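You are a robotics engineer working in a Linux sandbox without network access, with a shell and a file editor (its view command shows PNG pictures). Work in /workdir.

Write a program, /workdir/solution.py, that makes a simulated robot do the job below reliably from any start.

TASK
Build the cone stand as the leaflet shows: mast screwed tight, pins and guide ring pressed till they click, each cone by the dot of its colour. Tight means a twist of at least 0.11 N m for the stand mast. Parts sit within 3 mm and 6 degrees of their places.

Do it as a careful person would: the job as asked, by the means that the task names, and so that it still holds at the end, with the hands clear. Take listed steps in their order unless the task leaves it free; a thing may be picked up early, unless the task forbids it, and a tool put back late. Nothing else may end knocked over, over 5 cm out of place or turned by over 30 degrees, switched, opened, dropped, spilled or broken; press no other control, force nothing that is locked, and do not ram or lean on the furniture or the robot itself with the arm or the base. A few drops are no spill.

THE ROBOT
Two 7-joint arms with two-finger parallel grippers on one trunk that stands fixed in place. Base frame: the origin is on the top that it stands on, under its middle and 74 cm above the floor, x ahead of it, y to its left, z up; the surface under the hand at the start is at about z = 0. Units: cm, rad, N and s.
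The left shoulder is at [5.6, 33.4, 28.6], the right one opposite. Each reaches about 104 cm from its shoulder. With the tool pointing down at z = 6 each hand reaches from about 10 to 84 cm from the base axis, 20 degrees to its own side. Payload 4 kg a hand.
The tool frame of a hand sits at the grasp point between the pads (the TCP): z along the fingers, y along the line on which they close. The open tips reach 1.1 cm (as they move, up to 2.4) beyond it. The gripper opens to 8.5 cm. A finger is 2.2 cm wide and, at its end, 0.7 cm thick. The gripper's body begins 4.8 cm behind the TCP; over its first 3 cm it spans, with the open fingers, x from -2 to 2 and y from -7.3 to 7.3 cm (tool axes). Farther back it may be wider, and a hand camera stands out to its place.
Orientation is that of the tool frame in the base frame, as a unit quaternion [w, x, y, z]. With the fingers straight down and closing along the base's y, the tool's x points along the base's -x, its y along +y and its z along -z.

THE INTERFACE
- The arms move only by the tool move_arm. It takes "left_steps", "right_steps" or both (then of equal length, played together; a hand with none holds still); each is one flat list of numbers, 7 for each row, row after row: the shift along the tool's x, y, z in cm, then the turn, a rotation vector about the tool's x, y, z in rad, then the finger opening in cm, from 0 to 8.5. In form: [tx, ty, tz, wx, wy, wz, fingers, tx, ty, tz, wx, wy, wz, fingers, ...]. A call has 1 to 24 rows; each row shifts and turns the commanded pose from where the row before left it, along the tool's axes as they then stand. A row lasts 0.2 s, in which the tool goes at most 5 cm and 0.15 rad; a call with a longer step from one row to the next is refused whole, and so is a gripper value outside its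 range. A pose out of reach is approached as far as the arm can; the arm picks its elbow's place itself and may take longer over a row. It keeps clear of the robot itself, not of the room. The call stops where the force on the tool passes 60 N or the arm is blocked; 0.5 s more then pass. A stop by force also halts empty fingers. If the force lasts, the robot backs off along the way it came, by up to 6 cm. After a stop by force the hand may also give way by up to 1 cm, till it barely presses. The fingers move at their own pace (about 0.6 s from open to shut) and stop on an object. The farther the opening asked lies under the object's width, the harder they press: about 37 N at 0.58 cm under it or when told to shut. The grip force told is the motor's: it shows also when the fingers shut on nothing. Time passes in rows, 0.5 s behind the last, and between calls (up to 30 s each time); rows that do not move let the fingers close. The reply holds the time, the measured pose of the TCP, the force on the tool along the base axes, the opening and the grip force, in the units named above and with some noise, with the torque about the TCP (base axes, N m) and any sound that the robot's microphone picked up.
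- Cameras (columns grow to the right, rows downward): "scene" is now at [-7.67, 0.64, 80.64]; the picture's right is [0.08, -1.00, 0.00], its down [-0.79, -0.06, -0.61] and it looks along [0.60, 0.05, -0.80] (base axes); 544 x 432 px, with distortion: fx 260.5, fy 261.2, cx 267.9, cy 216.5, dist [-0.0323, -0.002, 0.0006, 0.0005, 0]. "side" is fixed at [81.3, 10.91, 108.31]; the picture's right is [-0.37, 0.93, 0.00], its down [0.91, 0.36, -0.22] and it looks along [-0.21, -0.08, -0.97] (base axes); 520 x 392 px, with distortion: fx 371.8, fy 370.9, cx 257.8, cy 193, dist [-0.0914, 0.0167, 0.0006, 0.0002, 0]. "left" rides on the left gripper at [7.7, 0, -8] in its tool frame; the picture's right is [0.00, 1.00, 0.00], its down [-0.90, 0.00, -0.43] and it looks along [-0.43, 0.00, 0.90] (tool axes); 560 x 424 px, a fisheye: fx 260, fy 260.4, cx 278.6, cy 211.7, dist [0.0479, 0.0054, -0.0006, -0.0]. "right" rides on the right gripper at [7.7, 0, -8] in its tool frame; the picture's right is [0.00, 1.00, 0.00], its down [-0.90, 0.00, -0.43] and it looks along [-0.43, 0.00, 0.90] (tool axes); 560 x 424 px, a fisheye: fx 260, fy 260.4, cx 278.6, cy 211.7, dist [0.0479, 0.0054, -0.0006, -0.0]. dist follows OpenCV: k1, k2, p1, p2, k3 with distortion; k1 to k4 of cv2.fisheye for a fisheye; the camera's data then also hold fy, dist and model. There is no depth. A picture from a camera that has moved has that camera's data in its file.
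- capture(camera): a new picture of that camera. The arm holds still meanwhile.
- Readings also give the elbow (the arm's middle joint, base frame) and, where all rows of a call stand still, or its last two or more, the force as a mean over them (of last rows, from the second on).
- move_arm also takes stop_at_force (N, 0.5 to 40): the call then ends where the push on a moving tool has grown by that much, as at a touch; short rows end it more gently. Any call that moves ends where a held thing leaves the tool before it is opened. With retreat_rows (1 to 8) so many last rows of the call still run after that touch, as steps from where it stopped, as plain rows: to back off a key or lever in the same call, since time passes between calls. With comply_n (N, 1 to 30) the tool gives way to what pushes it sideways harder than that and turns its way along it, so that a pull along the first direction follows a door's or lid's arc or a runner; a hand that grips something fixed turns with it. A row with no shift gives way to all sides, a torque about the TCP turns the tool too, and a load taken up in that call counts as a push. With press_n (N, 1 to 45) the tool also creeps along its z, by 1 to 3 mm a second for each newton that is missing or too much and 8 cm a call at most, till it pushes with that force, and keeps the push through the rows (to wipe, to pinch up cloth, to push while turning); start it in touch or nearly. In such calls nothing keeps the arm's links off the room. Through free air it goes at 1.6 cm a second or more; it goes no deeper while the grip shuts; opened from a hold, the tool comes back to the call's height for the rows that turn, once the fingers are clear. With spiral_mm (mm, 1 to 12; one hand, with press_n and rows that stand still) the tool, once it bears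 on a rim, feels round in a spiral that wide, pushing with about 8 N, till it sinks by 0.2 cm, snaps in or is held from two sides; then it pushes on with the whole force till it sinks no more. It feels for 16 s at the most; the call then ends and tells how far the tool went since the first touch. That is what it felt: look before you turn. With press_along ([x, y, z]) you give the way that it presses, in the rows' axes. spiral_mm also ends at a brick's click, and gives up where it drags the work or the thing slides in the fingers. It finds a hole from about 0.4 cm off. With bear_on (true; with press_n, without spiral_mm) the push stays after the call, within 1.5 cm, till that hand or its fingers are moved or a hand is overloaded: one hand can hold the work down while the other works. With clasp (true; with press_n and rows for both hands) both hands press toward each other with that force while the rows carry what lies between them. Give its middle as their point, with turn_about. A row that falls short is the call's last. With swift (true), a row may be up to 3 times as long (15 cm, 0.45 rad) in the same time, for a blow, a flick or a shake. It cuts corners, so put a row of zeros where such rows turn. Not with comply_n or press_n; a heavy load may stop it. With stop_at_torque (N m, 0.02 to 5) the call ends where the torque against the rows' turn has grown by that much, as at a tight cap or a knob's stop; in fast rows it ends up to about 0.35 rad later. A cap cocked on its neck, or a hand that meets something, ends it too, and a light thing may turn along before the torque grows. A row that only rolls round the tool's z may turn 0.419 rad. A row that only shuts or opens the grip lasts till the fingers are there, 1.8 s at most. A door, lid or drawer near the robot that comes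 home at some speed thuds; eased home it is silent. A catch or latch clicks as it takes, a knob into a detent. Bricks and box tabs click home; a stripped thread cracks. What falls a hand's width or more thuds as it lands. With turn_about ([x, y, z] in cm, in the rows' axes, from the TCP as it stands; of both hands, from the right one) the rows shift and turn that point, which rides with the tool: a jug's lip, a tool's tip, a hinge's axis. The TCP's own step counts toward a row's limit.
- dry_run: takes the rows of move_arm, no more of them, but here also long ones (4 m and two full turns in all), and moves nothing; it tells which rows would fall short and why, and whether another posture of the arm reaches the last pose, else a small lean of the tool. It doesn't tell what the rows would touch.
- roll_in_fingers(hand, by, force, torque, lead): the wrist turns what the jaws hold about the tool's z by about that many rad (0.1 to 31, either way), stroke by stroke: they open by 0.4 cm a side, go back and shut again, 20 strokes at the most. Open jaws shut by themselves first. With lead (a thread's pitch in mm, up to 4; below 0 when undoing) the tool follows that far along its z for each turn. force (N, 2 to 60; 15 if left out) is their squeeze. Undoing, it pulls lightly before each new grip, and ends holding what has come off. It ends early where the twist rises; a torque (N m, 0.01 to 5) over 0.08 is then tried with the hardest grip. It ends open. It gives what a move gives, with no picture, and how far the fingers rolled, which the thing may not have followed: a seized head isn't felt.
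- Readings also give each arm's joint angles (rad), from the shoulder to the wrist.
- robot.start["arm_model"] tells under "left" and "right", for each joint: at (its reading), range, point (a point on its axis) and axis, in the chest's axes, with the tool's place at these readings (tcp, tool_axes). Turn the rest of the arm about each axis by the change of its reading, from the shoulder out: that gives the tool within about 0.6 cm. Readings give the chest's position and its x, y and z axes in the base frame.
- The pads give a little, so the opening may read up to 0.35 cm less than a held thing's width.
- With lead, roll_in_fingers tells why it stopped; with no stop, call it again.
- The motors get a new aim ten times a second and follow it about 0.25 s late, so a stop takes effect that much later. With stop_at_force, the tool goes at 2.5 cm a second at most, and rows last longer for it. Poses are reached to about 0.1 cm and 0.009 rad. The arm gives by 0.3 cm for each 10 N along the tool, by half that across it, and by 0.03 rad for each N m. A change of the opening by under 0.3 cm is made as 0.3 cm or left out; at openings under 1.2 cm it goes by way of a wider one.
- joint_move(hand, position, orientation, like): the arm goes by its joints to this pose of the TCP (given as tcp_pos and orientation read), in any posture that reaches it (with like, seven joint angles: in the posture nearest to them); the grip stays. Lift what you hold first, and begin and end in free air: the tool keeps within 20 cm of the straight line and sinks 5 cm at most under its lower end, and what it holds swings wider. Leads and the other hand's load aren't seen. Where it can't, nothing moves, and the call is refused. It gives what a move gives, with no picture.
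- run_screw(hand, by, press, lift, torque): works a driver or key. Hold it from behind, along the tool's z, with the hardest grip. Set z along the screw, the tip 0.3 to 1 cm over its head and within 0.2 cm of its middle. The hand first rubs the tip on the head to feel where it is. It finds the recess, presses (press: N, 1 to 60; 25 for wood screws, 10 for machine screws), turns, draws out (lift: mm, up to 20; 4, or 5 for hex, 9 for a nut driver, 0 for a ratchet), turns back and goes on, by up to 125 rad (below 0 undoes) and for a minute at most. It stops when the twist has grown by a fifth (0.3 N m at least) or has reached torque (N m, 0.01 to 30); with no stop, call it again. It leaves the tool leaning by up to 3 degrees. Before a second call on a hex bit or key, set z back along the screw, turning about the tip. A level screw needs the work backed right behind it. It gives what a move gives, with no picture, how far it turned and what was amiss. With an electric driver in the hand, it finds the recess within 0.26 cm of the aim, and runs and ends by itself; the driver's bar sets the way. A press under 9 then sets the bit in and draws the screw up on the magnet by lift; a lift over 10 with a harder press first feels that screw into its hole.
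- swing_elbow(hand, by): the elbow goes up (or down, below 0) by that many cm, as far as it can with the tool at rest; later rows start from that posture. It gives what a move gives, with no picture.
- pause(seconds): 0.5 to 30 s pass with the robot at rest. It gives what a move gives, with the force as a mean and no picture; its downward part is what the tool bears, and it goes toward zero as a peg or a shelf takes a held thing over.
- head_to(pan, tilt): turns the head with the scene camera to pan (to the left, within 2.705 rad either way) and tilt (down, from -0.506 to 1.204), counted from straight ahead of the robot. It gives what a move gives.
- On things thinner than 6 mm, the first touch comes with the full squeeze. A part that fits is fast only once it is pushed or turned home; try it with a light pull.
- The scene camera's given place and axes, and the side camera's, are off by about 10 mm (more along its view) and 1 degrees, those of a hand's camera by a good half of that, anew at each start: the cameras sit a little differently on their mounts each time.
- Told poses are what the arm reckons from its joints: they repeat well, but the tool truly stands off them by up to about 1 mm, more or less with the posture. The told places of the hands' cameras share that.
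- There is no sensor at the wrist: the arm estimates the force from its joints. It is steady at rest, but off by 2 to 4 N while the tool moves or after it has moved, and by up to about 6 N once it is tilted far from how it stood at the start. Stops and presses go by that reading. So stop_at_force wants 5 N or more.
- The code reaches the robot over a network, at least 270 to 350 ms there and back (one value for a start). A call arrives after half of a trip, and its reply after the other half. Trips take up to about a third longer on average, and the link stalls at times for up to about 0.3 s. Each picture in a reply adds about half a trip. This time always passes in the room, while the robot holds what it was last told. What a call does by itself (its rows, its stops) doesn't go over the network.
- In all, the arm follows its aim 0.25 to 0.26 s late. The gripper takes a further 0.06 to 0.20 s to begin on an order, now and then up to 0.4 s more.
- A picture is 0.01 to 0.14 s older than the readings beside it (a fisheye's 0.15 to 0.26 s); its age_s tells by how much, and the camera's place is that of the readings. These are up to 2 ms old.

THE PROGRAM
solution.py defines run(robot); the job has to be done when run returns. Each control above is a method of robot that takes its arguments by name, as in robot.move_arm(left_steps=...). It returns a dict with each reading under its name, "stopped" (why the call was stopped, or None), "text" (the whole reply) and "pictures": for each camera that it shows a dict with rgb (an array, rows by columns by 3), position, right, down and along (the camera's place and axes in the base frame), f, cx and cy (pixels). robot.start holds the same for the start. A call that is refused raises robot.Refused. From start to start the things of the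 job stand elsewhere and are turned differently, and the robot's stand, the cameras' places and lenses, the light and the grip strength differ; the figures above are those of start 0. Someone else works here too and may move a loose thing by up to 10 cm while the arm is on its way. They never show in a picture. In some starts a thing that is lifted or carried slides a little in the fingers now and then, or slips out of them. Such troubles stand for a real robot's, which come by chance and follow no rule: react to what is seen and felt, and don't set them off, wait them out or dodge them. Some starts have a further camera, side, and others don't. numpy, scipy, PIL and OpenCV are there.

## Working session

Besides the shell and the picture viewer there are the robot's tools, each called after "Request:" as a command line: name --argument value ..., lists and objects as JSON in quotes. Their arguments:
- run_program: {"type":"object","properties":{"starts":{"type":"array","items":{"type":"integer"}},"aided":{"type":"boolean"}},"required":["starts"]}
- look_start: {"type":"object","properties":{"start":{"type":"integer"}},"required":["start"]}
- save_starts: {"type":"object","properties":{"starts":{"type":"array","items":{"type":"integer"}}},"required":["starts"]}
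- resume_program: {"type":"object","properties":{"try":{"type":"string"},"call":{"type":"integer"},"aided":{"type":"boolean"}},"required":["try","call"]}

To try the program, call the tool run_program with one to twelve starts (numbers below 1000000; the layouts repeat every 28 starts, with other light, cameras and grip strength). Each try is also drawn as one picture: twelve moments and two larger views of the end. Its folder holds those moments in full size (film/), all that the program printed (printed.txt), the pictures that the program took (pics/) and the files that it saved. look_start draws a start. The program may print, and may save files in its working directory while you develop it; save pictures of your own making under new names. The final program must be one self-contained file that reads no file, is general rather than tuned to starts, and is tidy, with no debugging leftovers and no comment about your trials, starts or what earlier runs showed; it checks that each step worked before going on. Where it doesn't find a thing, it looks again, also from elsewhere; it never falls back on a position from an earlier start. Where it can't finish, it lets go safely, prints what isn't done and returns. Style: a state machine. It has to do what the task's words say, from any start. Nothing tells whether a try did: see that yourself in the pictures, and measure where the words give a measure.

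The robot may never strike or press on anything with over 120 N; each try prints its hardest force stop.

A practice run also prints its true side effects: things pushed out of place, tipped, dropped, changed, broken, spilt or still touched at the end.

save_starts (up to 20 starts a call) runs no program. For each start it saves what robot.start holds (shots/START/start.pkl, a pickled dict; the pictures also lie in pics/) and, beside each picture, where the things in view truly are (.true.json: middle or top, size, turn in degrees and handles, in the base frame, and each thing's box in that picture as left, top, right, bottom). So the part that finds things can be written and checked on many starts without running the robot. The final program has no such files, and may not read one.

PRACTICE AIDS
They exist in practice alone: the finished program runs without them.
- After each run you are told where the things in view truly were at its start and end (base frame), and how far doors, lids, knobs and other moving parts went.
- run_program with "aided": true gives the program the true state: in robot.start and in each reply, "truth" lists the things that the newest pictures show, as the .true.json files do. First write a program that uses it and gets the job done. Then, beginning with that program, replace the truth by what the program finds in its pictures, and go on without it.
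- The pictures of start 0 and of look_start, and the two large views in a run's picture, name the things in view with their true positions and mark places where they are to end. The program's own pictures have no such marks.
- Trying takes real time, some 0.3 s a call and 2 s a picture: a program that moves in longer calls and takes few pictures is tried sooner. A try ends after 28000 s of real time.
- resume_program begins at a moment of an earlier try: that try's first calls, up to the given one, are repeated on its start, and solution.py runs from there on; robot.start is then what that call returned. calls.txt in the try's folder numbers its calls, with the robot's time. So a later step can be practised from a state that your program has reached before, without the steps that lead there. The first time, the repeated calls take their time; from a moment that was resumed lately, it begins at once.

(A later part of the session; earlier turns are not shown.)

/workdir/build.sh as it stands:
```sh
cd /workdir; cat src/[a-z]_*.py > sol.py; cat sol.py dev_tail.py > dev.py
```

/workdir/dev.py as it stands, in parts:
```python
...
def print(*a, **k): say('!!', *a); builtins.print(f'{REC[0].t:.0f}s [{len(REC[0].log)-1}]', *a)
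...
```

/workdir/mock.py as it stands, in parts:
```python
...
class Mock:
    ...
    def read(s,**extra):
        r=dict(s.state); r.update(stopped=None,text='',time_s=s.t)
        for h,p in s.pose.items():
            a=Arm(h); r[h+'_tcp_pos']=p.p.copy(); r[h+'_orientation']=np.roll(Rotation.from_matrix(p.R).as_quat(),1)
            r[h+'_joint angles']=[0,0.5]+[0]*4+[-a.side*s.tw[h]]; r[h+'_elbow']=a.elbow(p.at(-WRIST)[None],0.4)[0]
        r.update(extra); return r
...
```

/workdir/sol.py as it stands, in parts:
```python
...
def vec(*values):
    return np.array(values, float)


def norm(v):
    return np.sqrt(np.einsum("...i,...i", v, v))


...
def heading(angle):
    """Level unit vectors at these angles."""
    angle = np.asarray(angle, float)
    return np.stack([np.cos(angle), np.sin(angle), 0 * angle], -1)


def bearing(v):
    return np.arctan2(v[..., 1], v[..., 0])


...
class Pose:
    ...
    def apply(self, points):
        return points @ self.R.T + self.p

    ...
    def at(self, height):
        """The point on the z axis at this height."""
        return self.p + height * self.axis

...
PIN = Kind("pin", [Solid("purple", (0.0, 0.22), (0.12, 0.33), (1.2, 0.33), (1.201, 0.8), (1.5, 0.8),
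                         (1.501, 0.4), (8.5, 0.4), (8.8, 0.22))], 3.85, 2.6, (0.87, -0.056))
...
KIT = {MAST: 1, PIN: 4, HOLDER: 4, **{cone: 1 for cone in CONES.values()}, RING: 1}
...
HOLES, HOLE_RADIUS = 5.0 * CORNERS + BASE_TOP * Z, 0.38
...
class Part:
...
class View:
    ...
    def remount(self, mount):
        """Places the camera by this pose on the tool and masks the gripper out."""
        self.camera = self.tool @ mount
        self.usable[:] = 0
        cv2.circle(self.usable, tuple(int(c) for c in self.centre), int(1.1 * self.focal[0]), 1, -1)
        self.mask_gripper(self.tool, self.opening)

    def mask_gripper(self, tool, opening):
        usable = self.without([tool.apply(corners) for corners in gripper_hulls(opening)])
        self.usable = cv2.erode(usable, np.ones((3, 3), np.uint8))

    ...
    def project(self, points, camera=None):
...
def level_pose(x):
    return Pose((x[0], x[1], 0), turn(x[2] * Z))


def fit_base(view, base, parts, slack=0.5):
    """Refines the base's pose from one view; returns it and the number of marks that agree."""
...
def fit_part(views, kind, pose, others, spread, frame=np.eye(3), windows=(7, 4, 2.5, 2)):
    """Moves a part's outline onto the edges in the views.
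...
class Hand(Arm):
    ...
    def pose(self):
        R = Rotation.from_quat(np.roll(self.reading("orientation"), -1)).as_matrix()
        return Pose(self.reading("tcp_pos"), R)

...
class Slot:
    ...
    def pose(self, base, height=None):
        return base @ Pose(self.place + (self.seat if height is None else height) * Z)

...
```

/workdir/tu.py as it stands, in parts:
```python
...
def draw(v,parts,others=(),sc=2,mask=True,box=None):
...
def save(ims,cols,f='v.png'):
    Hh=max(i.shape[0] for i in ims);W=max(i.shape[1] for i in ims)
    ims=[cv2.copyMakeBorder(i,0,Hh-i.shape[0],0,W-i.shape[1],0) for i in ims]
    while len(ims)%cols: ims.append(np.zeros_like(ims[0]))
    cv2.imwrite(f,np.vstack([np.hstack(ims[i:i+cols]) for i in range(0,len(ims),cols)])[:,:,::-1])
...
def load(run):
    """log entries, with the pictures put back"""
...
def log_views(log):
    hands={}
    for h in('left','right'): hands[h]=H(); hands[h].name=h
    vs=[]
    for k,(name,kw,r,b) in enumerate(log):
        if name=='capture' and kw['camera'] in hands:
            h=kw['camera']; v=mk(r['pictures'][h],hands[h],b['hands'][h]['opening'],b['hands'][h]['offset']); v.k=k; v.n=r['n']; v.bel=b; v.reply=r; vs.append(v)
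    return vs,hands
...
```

Request:
resume_program --try "015_start29" --call 414 --aided true

```text
start 29: the program ran to its end; ended at 902 s after 29 calls; force stops 0; side effects: none; picture: runs/016_start29/film.png
truly, at the start (base frame, cm): cone stand base middle [50.5, 2.4, 1.7], turned 84.0 degrees; cone holder middle [61.2, -38.6, 2.6], turned -79.0 degrees; red rayon cone middle [48.9, -21.8, 5.5], turned -1.0 degrees; cone holder middle [59.2, -29.7, 2.6], turned -1.0 degrees; yellow rayon cone middle [48.5, -37.4, 5.5], turned -1.0 degrees; cone holder middle [54.9, -20.7, 2.6], turned -2.0 degrees; green rayon cone middle [50.1, -12.6, 5.5], turned 59.0 degrees; cone holder middle [59.5, -14.5, 2.6], turned -1.0 degrees; blue rayon cone middle [48.7, -29.6, 5.5], turned -1.0 degrees; spool pin middle [56.0, 42.8, 5.2], turned 1.0 degrees; spool pin middle [51.8, 42.7, 5.2], turned 1.0 degrees; spool pin middle [47.6, 42.7, 5.2], turned 1.0 degrees; spool pin middle [43.4, 42.6, 5.2], turned 1.0 degrees; stand mast middle [62.2, 31.4, 2.1], turned -179.0 degrees; guide ring middle [48.8, 28.3, 1.8], turned 178.0 degrees; cone tray middle [53.3, -25.8, 0.5], turned 89.0 degrees
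truly, at the end (base frame, cm): cone stand base middle [50.4, 2.5, 1.7], turned 84.0 degrees; cone holder middle [56.0, 6.9, 4.2], turned 54.0 degrees; red rayon cone middle [54.6, -3.1, 7.4], turned -98.0 degrees; cone holder middle [54.7, -3.1, 4.2], turned 12.0 degrees; yellow rayon cone middle [56.0, 6.7, 7.4], turned 172.0 degrees; cone holder middle [45.0, -2.0, 4.2], turned 156.0 degrees; green rayon cone middle [46.0, 7.9, 7.4], turned -142.0 degrees; cone holder middle [46.0, 8.0, 4.2], turned 62.0 degrees; blue rayon cone middle [45.1, -2.2, 7.4], turned 173.0 degrees; spool pin middle [44.9, -2.0, 5.0], turned -6.0 degrees; spool pin middle [46.0, 8.1, 5.0], turned 84.0 degrees; spool pin middle [56.0, 6.9, 5.0], turned -6.0 degrees; spool pin middle [54.8, -3.0, 5.0], turned 24.0 degrees; stand mast middle [50.4, 2.5, 12.9], turned -17.0 degrees; guide ring middle [48.8, 28.3, 1.8], turned 178.0 degrees; cone stand leaflet middle [19.1, -2.0, 13.3], turned 97.0 degrees
start [44.94 -2.09 11.24] [-0.6, 0.9, 1.3] {'d base': ([50.4, 2.5, 1.7], 0, 83.0), 'holder': ([44.9, -1.9, 4.2], 0, ''), 'n cone': ([45.0, -2.0, 7.4], 0, ''), 'ol pin': ([44.9, -1.9, 5.0], 0, '')}
[0. 1. 0.] [44.97 -1.97 11.24] [-3.1, -0.4, 2.0] {'d base': ([50.4, 2.5, 1.7], 0, 83.0), 'holder': ([45.0, -1.9, 4.2], 0, ''), 'n cone': ([45.0, -1.9, 7.4], 0, ''), 'ol pin': ([44.9, -1.9, 5.0], 0, '')}
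[0. 1. 0.] [44.96 -1.75 11.24] [-3.2, -1.2, 1.4] {'d base': ([50.4, 2.5, 1.7], 0, 83.0), 'holder': ([45.0, -1.8, 4.2], 0, ''), 'n cone': ([45.0, -1.7, 7.4], 0, ''), 'ol pin': ([44.9, -1.9, 5.0], 0, '')}
[0. 1. 0.] [44.97 -1.63 11.25] [-4.4, -1.3, 1.6] {'d base': ([50.4, 2.5, 1.7], 0, 83.0), 'holder': ([45.0, -1.8, 4.2], 1, ''), 'n cone': ([45.0, -1.6, 7.4], 1, ''), 'ol pin': ([44.9, -1.8, 5.0], 1, '')}
[-0. -1. -0.] [44.96 -1.7  11.27] [-2.5, 1.2, 0.1] {'d base': ([50.4, 2.5, 1.7], 0, 83.0), 'holder': ([45.0, -1.8, 4.2], 1, ''), 'n cone': ([45.0, -1.7, 7.4], 1, ''), 'ol pin': ([44.9, -1.8, 5.0], 1, '')}
[-0. -1. -0.] [44.99 -1.88 11.26] [-4.2, 2.7, 0.7] {'d base': ([50.4, 2.5, 1.7], 0, 83.0), 'holder': ([45.0, -1.9, 4.2], 1, ''), 'n cone': ([45.0, -1.9, 7.4], 1, ''), 'ol pin': ([44.9, -1.9, 5.0], 1, '')}
[-0. -1. -0.] [44.98 -2.05 11.27] [-4.5, 2.1, 1.2] {'d base': ([50.4, 2.5, 1.7], 0, 83.0), 'holder': ([45.0, -2.0, 4.2], 1, ''), 'n cone': ([45.0, -2.0, 7.4], 1, ''), 'ol pin': ([44.9, -1.9, 5.0], 1, '')}
[-0. -1. -0.] [44.97 -2.25 11.26] [-4.6, 2.2, 0.6] {'d base': ([50.4, 2.5, 1.7], 0, 83.0), 'holder': ([45.0, -2.0, 4.2], 1, ''), 'n cone': ([45.0, -2.1, 7.4], 1, ''), 'ol pin': ([44.9, -2.0, 5.0], 1, '')}
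[-0. -1. -0.] [44.91 -2.4  11.28] [-3.8, 2.1, 0.2] {'d base': ([50.4, 2.5, 1.7], 0, 84.0), 'holder': ([45.0, -2.1, 4.2], 3, ''), 'n cone': ([45.0, -2.3, 7.4], 3, ''), 'ol pin': ([44.9, -2.1, 5.0], 2, '')}
open [45.04 -2.51 11.18] [-2.1, 0.8, -0.2] {'d base': ([50.4, 2.5, 1.7], 0, 84.0), 'holder': ([45.0, -2.0, 4.2], 2, ''), 'n cone': ([45.1, -2.2, 7.4], 2, ''), 'ol pin': ([44.9, -2.0, 5.0], 2, '')}
```

```bash
cd /workdir; export OMP_NUM_THREADS=1 OPENBLAS_NUM_THREADS=1; cat > offs.py <<'E'
from tu import *
def things(r): t=r.get('truth'); return None if t is None else t if isinstance(t,list) else t['things']
def true_base(th):
    b=[t for t in th if 'base' in t['name']][0]; x0=np.r_[b['centre'][:2],np.radians(b['yaw'])]
    obs=[(0*Z,vec(*b['centre']),1)]+[(0*Z,vec(*t['centre']),1) for t in th if 'mast' in t['name'] and norm((vec(*t['centre'])-b['centre'])[:2])<0.5]
    for t in th:
        if 'pin' in t['name']:
            for h in HOLES:
                if norm((level_pose(x0).apply(h)-t['centre'])[:2])<0.6: obs.append((h,vec(*t['centre']),0.6))
    return level_pose(least_squares(lambda x:np.r_[np.concatenate([w*(level_pose(x).apply(h)-c)[:2] for h,c,w in obs]),(x[2]-x0[2])*6],x0).x)
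if __name__=='__main__':
  for run in sys.argv[1:]:
    log=pickle.load(open(f'runs/{run}/log.pkl','rb')); seen={}
    for name,kw,r,b in log:
        if name=='capture' and b['state']=='inspect' and things(r):
            for t in things(r): seen[t['name'],tuple(np.round(vec(*t['centre'])/2))]=t
    th=list(seen.values())
    if not th: continue
    base=true_base(th); out=[]
    for n in('holder','rayon'):
        for t in th:
            if n in t['name']:
                d=min((vec(*t['centre'])-base.apply(h) for h in HOLES),key=lambda d:norm(d[:2]))
                out.append(f"{t['name'][:1]} {d[0]:.2f},{d[1]:.2f}" + (f"|{norm(d[:2]):.2f}|" if n=='rayon' else ''))
    print(run,*out)
E
python offs.py 015_start29 015_start30 015_start31 015_start36; grep -h "cone x1\|base_in" runs/015_start3[06]/dev.txt | grep -v resting | cut -c10-150
```

```text
015_start29 c 0.04,-0.09 c -0.09,-0.06 c 0.04,-0.03 c -0.03,-0.06 r -0.19,-0.06|0.20| y 0.04,-0.19|0.19| g -0.03,-0.16|0.16| b 0.14,-0.13|0.19|
015_start30 c -0.00,-0.11 c 0.09,0.00 c 0.11,-0.10 c 0.00,0.01 r -0.10,-0.11|0.15| y 0.11,-0.20|0.23| g 0.00,0.01|0.01| b 0.19,-0.10|0.22|
015_start31 c 0.10,0.01 c 0.10,-0.11 c -0.01,-0.10 c 0.11,0.00 r -0.01,-0.20|0.20| y 0.10,-0.11|0.15| g 0.01,0.00|0.01| b 0.10,0.01|0.10|
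015_start36 c 0.01,0.05 c -0.03,0.01 c -0.05,0.01 c -0.09,-0.03 r -0.03,0.21|0.21| y -0.09,-0.13|0.15| g -0.05,-0.09|0.10| b 0.01,0.05|0.05|
 fit_load red cone x1 share 0.66 moved [0.13, 0.08, 0.02] [0.4, -1.1, -0.0] ERR [0.0, 0.11, 0.13] tilt 1/0
 check_seat red cone x1 share 0.74 moved [-0.12, 0.07, 0.01] [1.2, -0.1, -0.0] ERR [-0.09, 0.07, 0.01] tilt 1/0
 fit_load yellow cone x1 share 0.58 moved [0.04, 0.12, 0.02] [0.6, -0.5, -0.0] ERR [-0.01, 0.07, 0.15] tilt 1/0
 check_seat yellow cone x1 share 0.63 moved [0.35, -0.18, 0.0] [-0.3, -1.8, 0.0] ERR [0.06, 0.06, -0.0] tilt 2/1
 base_in mast x1 share 0.85 moved [0.1, -0.09, 0.0] [0.0, 0.0, 0.0] ERR [0.07, -0.08, 0.0] tilt 0/0
 fit_load blue cone x1 share 0.47 moved [-0.05, 0.21, -0.13] [0.2, 0.3, 0.0] ERR [-0.09, 0.17, 0.47] tilt 1/0
 base_in mast x1 share 0.77 moved [0.04, 0.01, 0.01] [0.0, -0.0, -0.0] ERR [0.11, -0.08, 0.01] tilt 0/0
 check_seat blue cone x1 share 0.60 moved [-0.1, -0.06, 0.02] [0.3, 1.0, -0.0] ERR [-0.11, -0.06, 0.02] tilt 1/0
 fit_load green cone x1 share 0.50 moved [0.06, 0.13, 0.01] [0.9, -0.3, 0.0] ERR [0.06, 0.09, 0.21] tilt 1/0
 check_seat green cone x1 share 0.69 moved [-0.17, -0.08, 0.01] [-0.2, 1.6, 0.0] ERR [-0.03, -0.07, 0.0] tilt 2/0
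 base_in mast x1 share 0.91 moved [-0.08, 0.02, -0.0] [-0.0, -0.0, -0.0] ERR [0.04, -0.18, -0.0] tilt 0/0
 base_in mast x1 share 0.92 moved [0.02, 0.01, -0.0] [0.0, -0.0, -0.0] ERR [-0.04, -0.09, -0.0] tilt 0/0
 fit_load yellow cone x1 share 0.62 moved [0.1, 0.12, 0.02] [0.9, -0.7, -0.0] ERR [0.01, 0.03, 0.04] tilt 1/0
 check_seat yellow cone x1 share 0.73 moved [0.01, -0.12, 0.07] [-0.3, -0.8, -0.0] ERR [0.05, -0.12, 0.06] tilt 1/1
 fit_load green cone x1 share 0.51 moved [0.14, 0.1, 0.02] [0.7, -1.0, 0.0] ERR [0.05, 0.01, 0.18] tilt 1/1
 check_seat green cone x1 share 0.65 moved [-0.04, 0.06, 0.01] [0.9, 0.1, -0.0] ERR [-0.01, 0.01, 0.01] tilt 1/0
 fit_load red cone x1 share 0.54 moved [-0.01, -0.14, 0.04] [-1.0, 0.3, -0.0] ERR [0.06, -0.08, 0.13] tilt 1/0
 check_seat red cone x1 share 0.71 moved [-0.01, 0.0, 0.0] [-1.1, 0.2, -0.0] ERR [0.05, -0.07, 0.0] tilt 1/0
 fit_load blue cone x1 share 0.67 moved [-0.08, -0.11, 0.03] [-0.9, 0.8, 0.0] ERR [0.05, -0.02, 0.02] tilt 1/0
 check_seat blue cone x1 share 0.70 moved [-0.08, 0.17, 0.01] [0.6, 1.1, 0.0] ERR [-0.01, -0.02, 0.01] tilt 1/0
 base_in mast x1 share 0.85 moved [-0.08, 0.1, -0.0] [0.0, -0.0, 0.0] ERR [-0.06, -0.02, -0.0] tilt 0/0
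```

```bash
cd /workdir; export OMP_NUM_THREADS=1 OPENBLAS_NUM_THREADS=1; cat >> tu.py <<'E'
KINDS={k.name:k for k in KIT}
def replay(run):
    log=load(run); vs,hands=log_views(log)
    for v in vs:
        v.hand.mount=Pose(*log[-1][3]['hands'][v.hand.name]['mount']); v.remount(v.hand.mount); v.state=v.bel['state']
        v.base=v.bel['base'] and Pose(*v.bel['base']); v.parts=[Part(KINDS[n],Pose(*p)) for n,p,s in v.bel['parts']]
        l=v.bel['hands'][v.hand.name]['load']; v.load=l and Part(KINDS[l[0]],v.tool@Pose(*l[1]))
    return log,vs
E
cat > t20.py <<'E'
from offs import *
ims=[]
for run in ('015_start29','015_start30','015_start31','015_start36'):
    log,vs=replay(run); seen={}
    for v in vs:
        if v.state=='inspect':
            for t in things(v.reply): seen[t['name'],tuple(np.round(vec(*t['centre'])/2))]=t
    th=list(seen.values()); TB=true_base(th)
    for v in vs:
        if v.bel['slot'] and 'cone' in v.bel['slot'][0] and v.state in('verify','examine'):
            name,place=v.bel['slot']; t=[t for t in things(v.reply) if t['name'].startswith(name.split()[0]+' rayon')][0]
            if v.state=='examine':
                b,n=fit_base(v,v.base,v.parts+[v.load])
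                print(f'{run[4:]} exa {name[:3]} marks {n} baseerr {(b.apply(place)-TB.apply(place))[:2].round(2)} prior {(v.base.apply(place)-TB.apply(place))[:2].round(2)} load {(v.load.centre-t["centre"]).round(2)} tool {(v.tool.R.T@(v.load.centre-t["centre"])).round(2)}')
                if run[-2:]=='30': ims.append(draw(v,[v.load],v.parts,sc=2,box=420))
            else:
                b,n=fit_base(v,v.base,v.parts); p=v.parts[-1]
                f,sh=fit_part([v],p.kind,p.pose,v.parts[:-1],[.2,.2,.01,.003,.003,1e-3])
                print(f'        ver {name[:3]} marks {n} baseerr {(b.apply(place)-TB.apply(place))[:2].round(2)} cone err {(f.centre-t["centre"])[:2].round(2)} share {sh:.2f} rel est {(f.centre-b.apply(place))[:2].round(2)} true {(t["centre"]-TB.apply(place))[:2].round(2)}')
                if run[-2:]=='30': ims.append(draw(v,[f],v.parts[:-1],sc=2,box=420))
save(ims,4)
E
python t20.py
```

```text
start29 exa yel marks 2 baseerr [-0.01  0.02] prior [-0.03  0.04] load [-0.07 -0.01  0.07] tool [-0.02 -0.07 -0.07]
        ver yel marks 3 baseerr [-0.01  0.  ] cone err [ 0.03 -0.03] share 0.51 rel est [ 0.07 -0.22] true [ 0.04 -0.19]
start29 exa red marks 2 baseerr [-0.01  0.03] prior [ 0.02 -0.  ] load [0.09 0.05 0.09] tool [ 0.08 -0.06 -0.09]
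        ver red marks 3 baseerr [0.01 0.04] cone err [0.06 0.04] share 0.57 rel est [-0.14 -0.06] true [-0.19 -0.06]
start29 exa gre marks 2 baseerr [-0.03  0.  ] prior [-0.02  0.02] load [-0.02  0.04  0.09] tool [ 0.04 -0.03 -0.09]
        ver gre marks 3 baseerr [-0.04 -0.01] cone err [-0.05  0.  ] share 0.64 rel est [-0.04 -0.05] true [-0.03 -0.06]
start29 exa blu marks 0 baseerr [-0.   -0.01] prior [-0.   -0.01] load [-0.08 -0.05  0.05] tool [-0.06 -0.07 -0.05]
        ver blu marks 0 baseerr [ 0.08 -0.04] cone err [-0.05 -0.07] share 0.56 rel est [ 0.01 -0.16] true [ 0.14 -0.13]
start30 exa red marks 2 baseerr [-0.04 -0.02] prior [-0.03 -0.02] load [-0.04  0.06  0.12] tool [-0.04 -0.06 -0.12]
        ver red marks 3 baseerr [-0.06  0.  ] cone err [-0.1 -0. ] share 0.60 rel est [-0.14 -0.11] true [-0.1  -0.11]
start30 exa yel marks 2 baseerr [-0.02 -0.03] prior [-0.06  0.  ] load [-0.01  0.01  0.13] tool [-0.01 -0.01 -0.13]
        ver yel marks 3 baseerr [-0.02  0.01] cone err [-0.01  0.08] share 0.62 rel est [ 0.12 -0.13] true [ 0.11 -0.2 ]
start30 exa blu marks 0 baseerr [-0.04  0.02] prior [-0.04  0.02] load [-0.07 -0.02  0.59] tool [-0.01 -0.07 -0.59]Traceback (most recent call last):
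  File "/workdir/t20.py", line 13, in <module>
    b,n=fit_base(v,v.base,v.parts+[v.load])
        ~~~~~~~~^^^^^^^^^^^^^^^^^^^^^^^^^^^
  File "/workdir/sol.py", line 497, in fit_base
    marks, pixels = base_marks(view, base, parts, window)
                    ~~~~~~~~~~^^^^^^^^^^^^^^^^^^^^^^^^^^^
  File "/workdir/sol.py", line 466, in base_marks
    free = view.shows(view.project(rim)) & ~hidden(view.camera.p, rim, parts)
                                            ~~~~~~^^^^^^^^^^^^^^^^^^^^^^^^^^^
  File "/workdir/sol.py", line 403, in hidden
    if norm(np.cross(rays, part.centre - eye)).min() < part.kind.length / 2 + 2.5:
                           ^^^^^^^^^^^
AttributeError: 'NoneType' object has no attribute 'centre'
```

View /workdir/v.png

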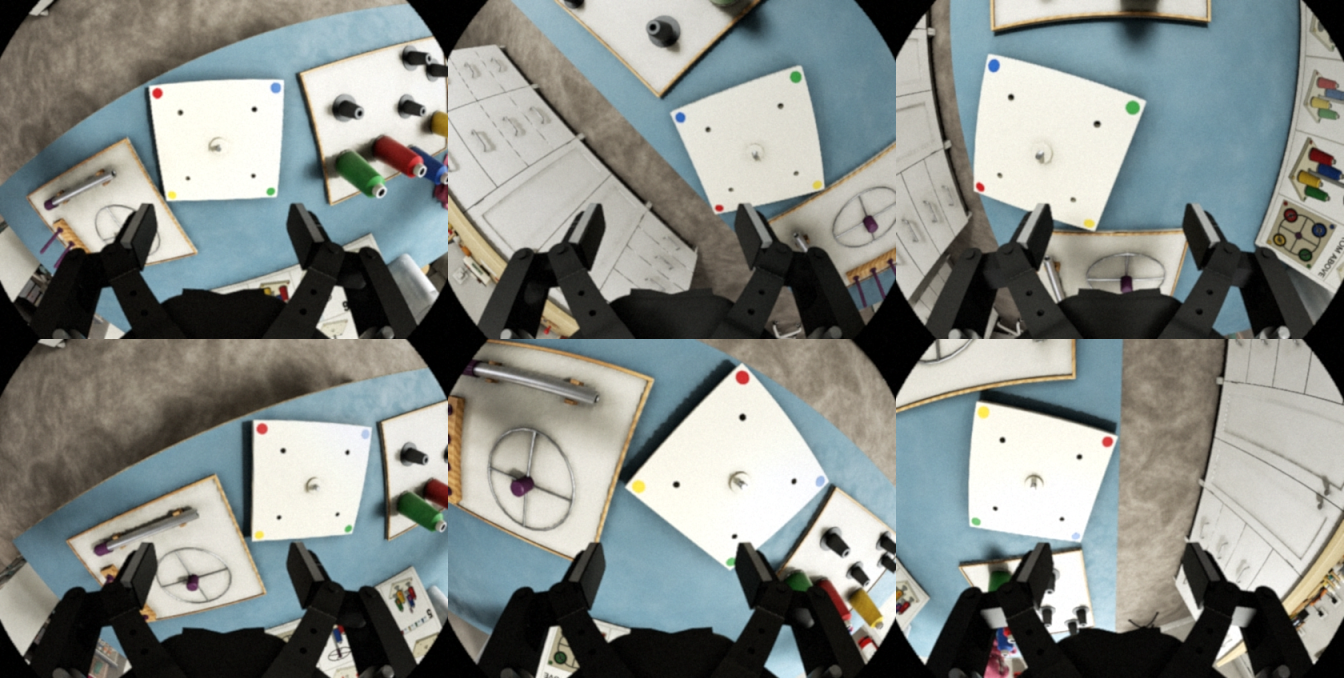

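```bash
cd /workdir; export OMP_NUM_THREADS=1 OPENBLAS_NUM_THREADS=1; sed -i "s/and v.state in('verify','examine'):/and v.state in('verify','examine') and v.hand.name==v.bel['hand']:/" t20.py; python t20.py | tail -19
```

```text
        ver blu marks 0 baseerr [ 0.06 -0.07] cone err [-0.08 -0.06] share 0.53 rel est [ 0.05 -0.09] true [ 0.19 -0.1 ]
start30 exa gre marks 2 baseerr [-0.01  0.01] prior [ 0.12 -0.07] load [0.02 0.04 0.2 ] tool [ 0.04  0.02 -0.2 ]
        ver gre marks 2 baseerr [ 0.   -0.01] cone err [ 0.03 -0.08] share 0.58 rel est [ 0.03 -0.06] true [0.   0.01]
start31 exa gre marks 2 baseerr [10.03  0.18] prior [10.03  0.16] load [ 0.02  0.04 -0.  ] tool [-0.04 -0.02  0.  ]
        ver gre marks 3 baseerr [10.02  0.23] cone err [0.08 0.1 ] share 0.59 rel est [ 0.06 -0.03] true [10.    0.09]
start31 exa blu marks 2 baseerr [-0.22 10.  ] prior [-0.2  10.03] load [-0.12 -0.03  0.12] tool [-0.12  0.03 -0.12]
        ver blu marks 3 baseerr [-0.23 10.01] cone err [-0.01  0.03] share 0.57 rel est [0.13 0.02] true [-0.09 10.  ]
start31 exa yel marks 0 baseerr [  0.2  -10.03] prior [  0.2  -10.03] load [-0.   -0.    0.15] tool [-0.   -0.   -0.15]
        ver yel marks 0 baseerr [  0.37 -10.11] cone err [ 0.01 -0.1 ] share 0.54 rel est [-0.07 -0.09] true [  0.29 -10.1 ]
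start31 exa red marks 2 baseerr [-10.    -0.25] prior [-9.85 -0.33] load [-0.01  0.06  0.12] tool [ 0.06 -0.   -0.12]
        ver red marks 2 baseerr [-10.    -0.28] cone err [-0. -0.] share 0.54 rel est [-0.01 -0.12] true [-10.    -0.39]
start36 exa yel marks 2 baseerr [-0.01 -0.07] prior [-0.05 -0.07] load [-0.03 -0.02  0.02] tool [-0.04 -0.01 -0.  ]
        ver yel marks 2 baseerr [ 0.03 -0.06] cone err [-0.06 -0.2 ] share 0.74 rel est [-0.18 -0.17] true [-0.09 -0.03]
start36 exa gre marks 2 baseerr [-0.05 -0.06] prior [-0.   -0.07] load [-0.   -0.03  0.16] tool [-0.02  0.03 -0.16]
        ver gre marks 3 baseerr [-0.03 -0.06] cone err [-0.01 -0.03] share 0.65 rel est [-0.03 -0.05] true [-0.05 -0.09]
start36 exa red marks 2 baseerr [-0.01 -0.06] prior [ 0.   -0.07] load [ 0.04 -0.03  0.09] tool [-0.02 -0.05 -0.09]
        ver red marks 2 baseerr [ 0.01 -0.06] cone err [ 0.04 -0.04] share 0.68 rel est [-0.    0.13] true [-0.03  0.11]
start36 exa blu marks 2 baseerr [-0.03 -0.13] prior [-0.02 -0.08] load [ 0.06  0.02 -0.01] tool [-0.06 -0.01  0.01]
        ver blu marks 2 baseerr [-0.02 -0.1 ] cone err [ 0.05 -0.03] share 0.56 rel est [0.08 0.12] true [0.01 0.05]
```

View /workdir/v.png

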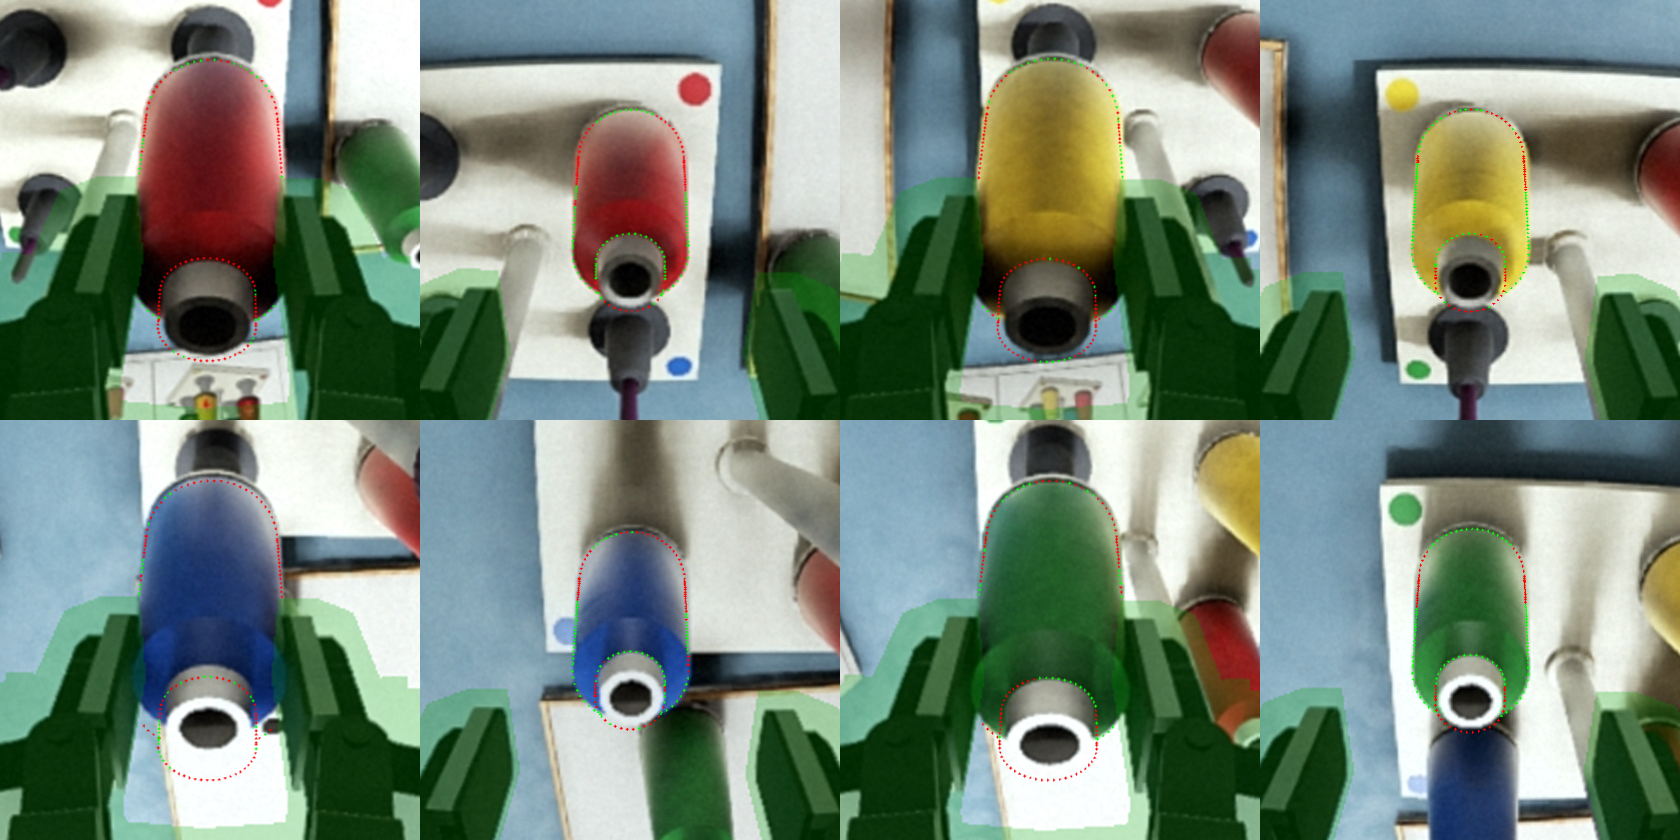

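```bash
cd /workdir; cat src/c_search.py | sed -n 1,140p
```

```text
# ---------------------------------------------------------------------------- searching

def evidence(views, look, points):
    """How well each set of points (last but one axis) fits the material, over views with their masks."""
    total, count = 0.0, 0.3 * points.shape[-2]
    for view, mask in views:
        image = np.dstack([view.look(look) * mask, mask]).astype(np.float32)
        weight = np.minimum(0.16 / view.pixel_size(points), 1) ** 2
        sums = (view.read(image, view.project(points)) * weight[..., None]).sum(-2)
        total, count = total + sums[..., 0], count + sums[..., 1]
    return total / count


def attitudes(kind, astray):
    """The ways a part may rest, as groups of poses over the origin that share their height."""
    if kind is MAST:
        standing, lying = ([TRAY_FLOOR, 2.6], [kind.lying]) if astray else ([], [(CRADLE_AXIS, 0.0)])
    elif not astray:
        standing, lying = [PIN_IN_RACK if kind is PIN else TRAY_FLOOR], []
    elif kind is RING:
        standing, lying = [BASE_TOP], []
    else:
        standing, lying = [BASE_TOP], [(kind.lying[0] + level, kind.lying[1]) for level in (0.2, BASE_TOP)]
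    spins = angles(72)[:18] if kind is RING else [0.0]
    return ([[Pose(height * Z, turn(spin * Z)) for spin in spins] for height in standing]
            + [[Pose(height * Z, turn(yaw * Z) @ turn((np.pi / 2 - rise) * Y))
                for yaw in angles(int(7 * kind.length))] for height, rise in lying])


def seeds(views, look, height, limit):
    """Places at this height that have the material's colour in most views, the clearest first."""
    points = [np.zeros((0, 3))]
    for view, mask in views:
        rows, columns = np.nonzero((view.look(look) * mask)[::2, ::2] > 0.5)
        rays = view.rays(2.0 * np.c_[columns, rows])
        rays = rays[rays[:, 2] < -0.3]
        points.append(view.camera.p + rays * (height - view.camera.p[2]) / rays[:, 2:])
    points = np.unique(np.round(np.vstack(points) / 0.35), axis=0) * [0.35, 0.35, 0] + height * Z
    points = points[(points[:, 0] > 0) & (norm(points) < 100)]
    scores = evidence(views, look, points[:, None])
    order = np.argsort(-scores)[:limit]
    return points[order[scores[order] > 0.3]]


def guesses(views, kind, astray, known):
    """Rough poses of parts of this kind other than the known ones, the likeliest first."""
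    solid, found = kind.solids[0], []
    bodies = [part.pose.apply(piece.skin) for part in known for piece in part.kind.solids]
    views = [(view, view.without(bodies)) for view in views]
    for group in attitudes(kind, astray):
        centres = seeds(views, solid.look, group[0].at(solid.middle)[2], 6000)
        for part in known:
            centres = centres[(cdist(centres, part.balls[:, :3]) - part.balls[:, 3]).min(1) > 0.3]
        if len(group) > 1:
            centres = centres[::1 + len(centres) * len(group) // 12000]
        turns = np.array([pose.R for pose in group])

        def probe(look, points):
            offsets = (points - solid.middle * Z) @ turns.transpose(0, 2, 1)
            return evidence(views, look, centres[:, None, None] + offsets)

        scores = probe(solid.look, solid.inside) - 0.6 * probe(solid.look, solid.around)
        if len(group) > 1:
            scores = scores * (0.15 + probe("edge", kind.rims))
        for i in np.flatnonzero(scores.max(1, initial=0) > 0.08):
            R = turns[scores[i].argmax()]
            found.append((scores[i].max(), centres[i], Pose(centres[i] - solid.middle * R[:, 2], R)))
    kept = []
    for _, centre, pose in sorted(found, key=lambda entry: -entry[0]):
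        if all(norm(centre - other) > solid.r.max() + 0.8 for other in kept):
            kept.append(centre)
            yield pose


def fit_resting(views, part, others, slack):
    """Refits a loose part that may be off by about slack; also gives the share of matching outline."""
    kind, pose = part.kind, part.pose
    height = slack / 2 if len(views) > 1 else 0.03
    yaw = 0.1 if kind is RING else 1e-3 if part.upright else slack / kind.length
    veers = [0] if part.upright else vec(0, -1, 1, -2, 2) * yaw
    pivot = pose.at(kind.solids[0].middle)
    fits = [fit_part(views, kind, pose.turned(veer * Z, pivot), others, [slack, slack, height, 1e-3, 1e-3, yaw])
            for veer in veers]
    return max(fits, key=lambda fit: fit[1])


def presence(views, part, others):
    """In how many views a part's place can be seen, and how well its colour fills that place."""
    seen, fill = np.array([filling(view, part, others) for view in views]).T
    seen = ramp(seen, 0.2, 0.8) * [view.pixel_size(part.centre) < 0.24 for view in views]
    return seen.sum(), fill @ seen / max(seen.sum(), 1e-9)


def facing_views(views, part, others, count=5):
    """The views that show a part best."""
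    worth = [filling(view, part, others)[0] / view.pixel_size(part.centre) for view in views]
    return [views[i] for i in np.argsort(worth)[::-1][:count] if worth[i] > 0.3 * max(worth)]


def confirmed(views, part, others):
    """How well the views bear a part out (zero if they don't), and the part at its refitted pose."""
    views = facing_views(views, part, others)
    if len(views) < 2 or presence(views, part, others)[1] < 0.2:
        return 0.0, part
    for _ in range(4):
        before = part.centre
        part, share = fit_resting(views, part, others, 0.5)
        if share < 0.4 or norm(part.centre - before) < 0.15:
            break
    seen, fill = presence(views, part, others)
    lowest = (part.balls[:, 2] - part.balls[:, 3]).min()
    plausible = seen > 1.3 and fill > 0.45 and share > 0.55 and -1.0 < lowest < 3.0
    return plausible * share * np.sqrt(fill), part


def find_parts(views, known, allowed):
    """Adds the parts of the kit that are missing from known, as far as the views show them."""
    parts = list(known)
    for astray, kind in itertools.product((False, True), (*CONES.values(), RING, MAST, PIN, HOLDER)):
        missing, trials = KIT[kind] - sum(part.kind is kind for part in parts), []
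        poses = (pose for pose in guesses(views, kind, astray, parts) if allowed(pose.p))
        for pose in itertools.islice(poses, missing and missing + 8):
            quality, part = confirmed(views, Part(kind, pose), parts)
            trials = distinct(trials + [(quality, part)], parts)[:missing]
            if len(trials) == missing and trials[-1][0] > 0.68:
                break
        parts += [part for _, part in trials]
    return parts


def distinct(trials, known):
    """The confirmed trials that get in the way of no known part and of no better trial, the best first."""
    kept = []
    for quality, part in sorted(trials, key=lambda trial: -trial[0]):
        if quality and not any(overlap(part, other) for other in known + [trial[1] for trial in kept]):
            kept.append((quality, part))
    return kept
```

```bash
cd /workdir; sh build.sh; cp dev.py solution.py; export OMP_NUM_THREADS=1 OPENBLAS_NUM_THREADS=1; timeout 500 python mock.py 1 2>&1 | tail -5
```

```text
     calibrate: the left camera does not make out the base
     calibrate: the left camera does not make out the base
     calibrate: the left camera does not make out the base
     calibrate: the left camera does not make out the base
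     Not done: everything
```

```bash
cd /workdir; export OMP_NUM_THREADS=1 OPENBLAS_NUM_THREADS=1; cat > t21.py <<'E'
from offs import *
ims=[]
for run in ('015_start29','015_start36'):
    log,vs=replay(run)
    for v in vs:
        if v.bel['slot'] and 'cone' in v.bel['slot'][0] and v.state in('verify','examine') and v.hand.name==v.bel['hand']:
            name,place=v.bel['slot']; t=[t for t in things(v.reply) if t['name'].startswith(name.split()[0]+' rayon')][0]
            c=vec(*t['centre'])+5*Z; e=heading(bearing(v.camera.p-c)); s=np.arange(-1.6,1.6,0.0125)
            pts=c-s[:,None,None]*e+s[None,:,None]*np.cross(e,Z)
            im=np.clip(255*(v.read(v.rgb,v.project(pts),cv2.INTER_CUBIC).clip(0,255)/255)**0.6,0,255).astype(np.uint8).copy()
            for r in(0.6,0.95): cv2.circle(im,(128,128),int(r/0.0125),(255,0,255),1)
            ims.append(im)
save(ims,4)
E
python t21.py; cat mock.py | head -70
```

```text
"""kinematic mock with vision replaced by the truth: tests planning on the layouts"""
import sys, time, sol as S, numpy as np, tu
from sol import *
FB,FL=find_base,find_leaflet
class Refused(Exception): pass
class Mock:
    offline=True; Refused=Refused
    def __init__(s,d):
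        s.start=d; s.state=dict(d); s.pose={h:Pose(d[h+'_tcp_pos'],tu.qR(d[h+'_orientation'])) for h in('left','right')}; s.t=0; s.job=None
        s.tw={h:-Arm(h).side*d[h+'_joint angles'][6] for h in s.pose}; s.rows=0; s.calls=0
    def read(s,**extra):
        r=dict(s.state); r.update(stopped=None,text='',time_s=s.t)
        for h,p in s.pose.items():
            a=Arm(h); r[h+'_tcp_pos']=p.p.copy(); r[h+'_orientation']=np.roll(Rotation.from_matrix(p.R).as_quat(),1)
            r[h+'_joint angles']=[0,0.5]+[0]*4+[-a.side*s.tw[h]]; r[h+'_elbow']=a.elbow(p.at(-WRIST)[None],0.4)[0]
        r.update(extra); return r
    def move_arm(s,**kw):
        s.calls+=1
        for h in s.pose:
            for row in np.reshape(kw.get(h+'_steps',[]),(-1,7)):
                assert norm(row[:3])<=5 and (norm(row[3:6])<=0.15 or (norm(row[3:5])<1e-3 and abs(row[5])<.41)),row
                s.pose[h]=s.pose[h]@Pose(row[:3],turn(row[3:6])); s.t+=0.2; s.rows+=1
                a=Arm(h); s.tw[h]=a.twist(a.coordinates([s.pose[h]],s.tw[h]))[0]
                j=s.job; hand=[x for x in j.hands if x.name==h][0]
                s.state[h+'_opening']=row[6] if row[6]>0 else (0 if j.hand is not hand and hand.load is None and j.hand.load and j.hand is not j.plan.hand else 1.6 if j.slot.kind is MAST and j.plan.hand is hand else j.slot.kind.grip_width)
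        s.t+=0.8
        stop='as was asked' if kw.get('stop_at_force')==6 else None
        return s.read(stopped=stop,heard='snap' if kw.get('press_n',0)>20 else None)
    def dry_run(s,**kw): return {'text':'ok'}
    def head_to(s,**kw): return s.read()
    def roll_in_fingers(s,**kw): return s.read(**{'fingers rolled':1,'stopped':'torque'})
    def capture(s,camera): return {'pictures':{camera:s.start['pictures'][camera]}}
_la=Bench.look_across
def LA(self,aim,first):
    v=_la(self,aim,first); print('across',v and (round(float(np.degrees(np.arccos(unit(v.camera.p-aim)@unit(first.camera.p-aim))))),round(float(np.degrees(np.arccos(unit(v.camera.p-aim)[2])))))); return v
def go(n,verbose):
    d,V,th=tu.start(n); T=[t for t in th if 'base' in t['name']][0]
    base=level_pose([*T['centre'][:2],np.radians(T['yaw'])])
    names={k.name:k for k in KIT}
    parts=[Part(names[p.kind.name],Pose(p.pose.p,p.pose.R)) for p in tu.truth_parts(th)]
    v=V['scene']; b,_=FB(v,50*X,45); v.camera=v.camera.turned(swing(b.p-v.camera.p,base.p-v.camera.p),v.camera.p); leaf=FL(v,b)[0]; leaf=Pose(leaf.p,leaf.R)
    S.find_base=lambda v,*a:(base,1); S.find_leaflet=lambda v,b:(leaf,1); S.fit_base=lambda v,b,p,slack=0:(base,8)
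    S.base_marks=lambda *a:(HOLES,None); S.fit_mount=lambda v,s,b:(CAMERA_MOUNT,b,[0]); S.dot_colours=lambda v,b:('blue','red','yellow','green')
    S.fit_part=lambda views,kind,pose,*a,**k:(Part(kind,pose),1); S.presence=lambda *a:(2,1)
    Bench.look_across=LA
    def update(self,views):
        if not self.parts: self.parts=parts
    Bench.update=update
    def look(self):
        class Vw: 
            hand=self; tool=self.pose; camera=self.pose@CAMERA_MOUNT; opening=self.opening
            def mask_gripper(s,*a): pass
            def remount(s,m): pass
        return Vw()
    Hand.look=look
    m=Mock(d); job=Job(m); m.job=job
    t=time.time(); log=[]
    ch=Job.choose
    def choose(self):
        r=ch(self)
        if r==self.approach: log.append(f"{self.plan.part.kind.name[:2]}{self.hand.name[0].upper()}{np.degrees(np.pi-self.plan.grasp.tilt):.0f}:{self.plan.cost:.1f}")
        return r
    Job.choose=choose; choose.__name__='choose'
    import io,contextlib
    buf=io.StringIO()
    with contextlib.redirect_stdout(sys.stderr if __import__("os").environ.get("V") else buf): job.run()
    Job.choose=ch
    print(n,len(parts),f'cpu {time.time()-t:.0f} t {m.t:.0f} calls {m.calls}',' '.join(log))
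    for l in buf.getvalue().split('\n'):
        if l and 'from its place' not in l and 'built' not in l: print('    ',l)
```

View /workdir/v.png

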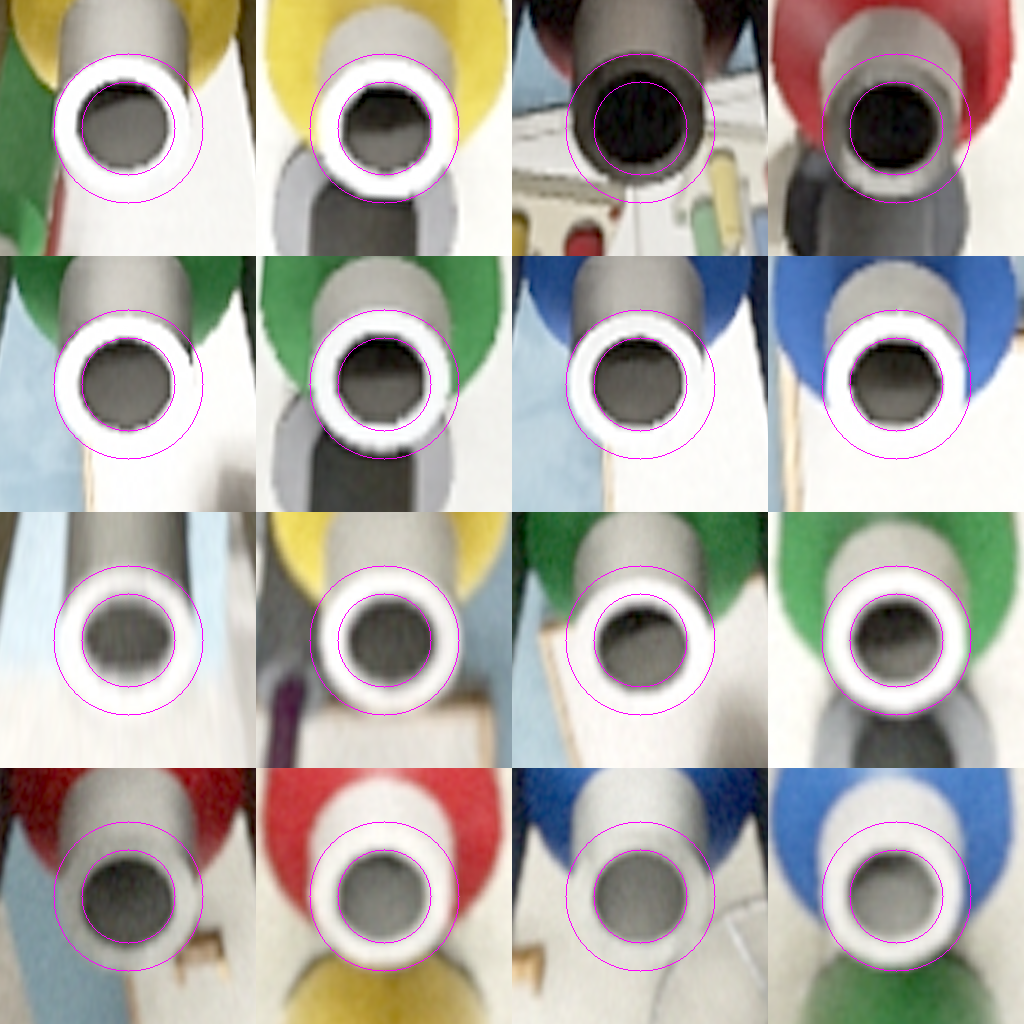

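```bash
cd /workdir; export OMP_NUM_THREADS=1 OPENBLAS_NUM_THREADS=1; cat > t22.py <<'E'
from offs import *
ims=[]
for run in ('015_start30','015_start31'):
    log,vs=replay(run); k=0
    for i,v in enumerate(vs):
        if v.bel['slot'] and 'pin' in v.bel['slot'][0] and v.state in('examine',):
            h=v.bel['hand']; hb=v.bel['hands'][h]; tool=Pose(*hb['tool']); p=Part(PIN,tool@Pose(*hb['load'][1]))
            if v.hand.name!=h: v.mask_gripper(tool,hb['opening'])
            im=draw(v,[p],v.parts,sc=4); c=(v.project(p.pose.at(1.0))+0.5)*4
            k+=1
            if k<=6: ims.append(cv2.getRectSubPix(im,(330,330),tuple(map(float,c))))
save(ims,4)
E
python t22.py
```

```text
(no output)
```

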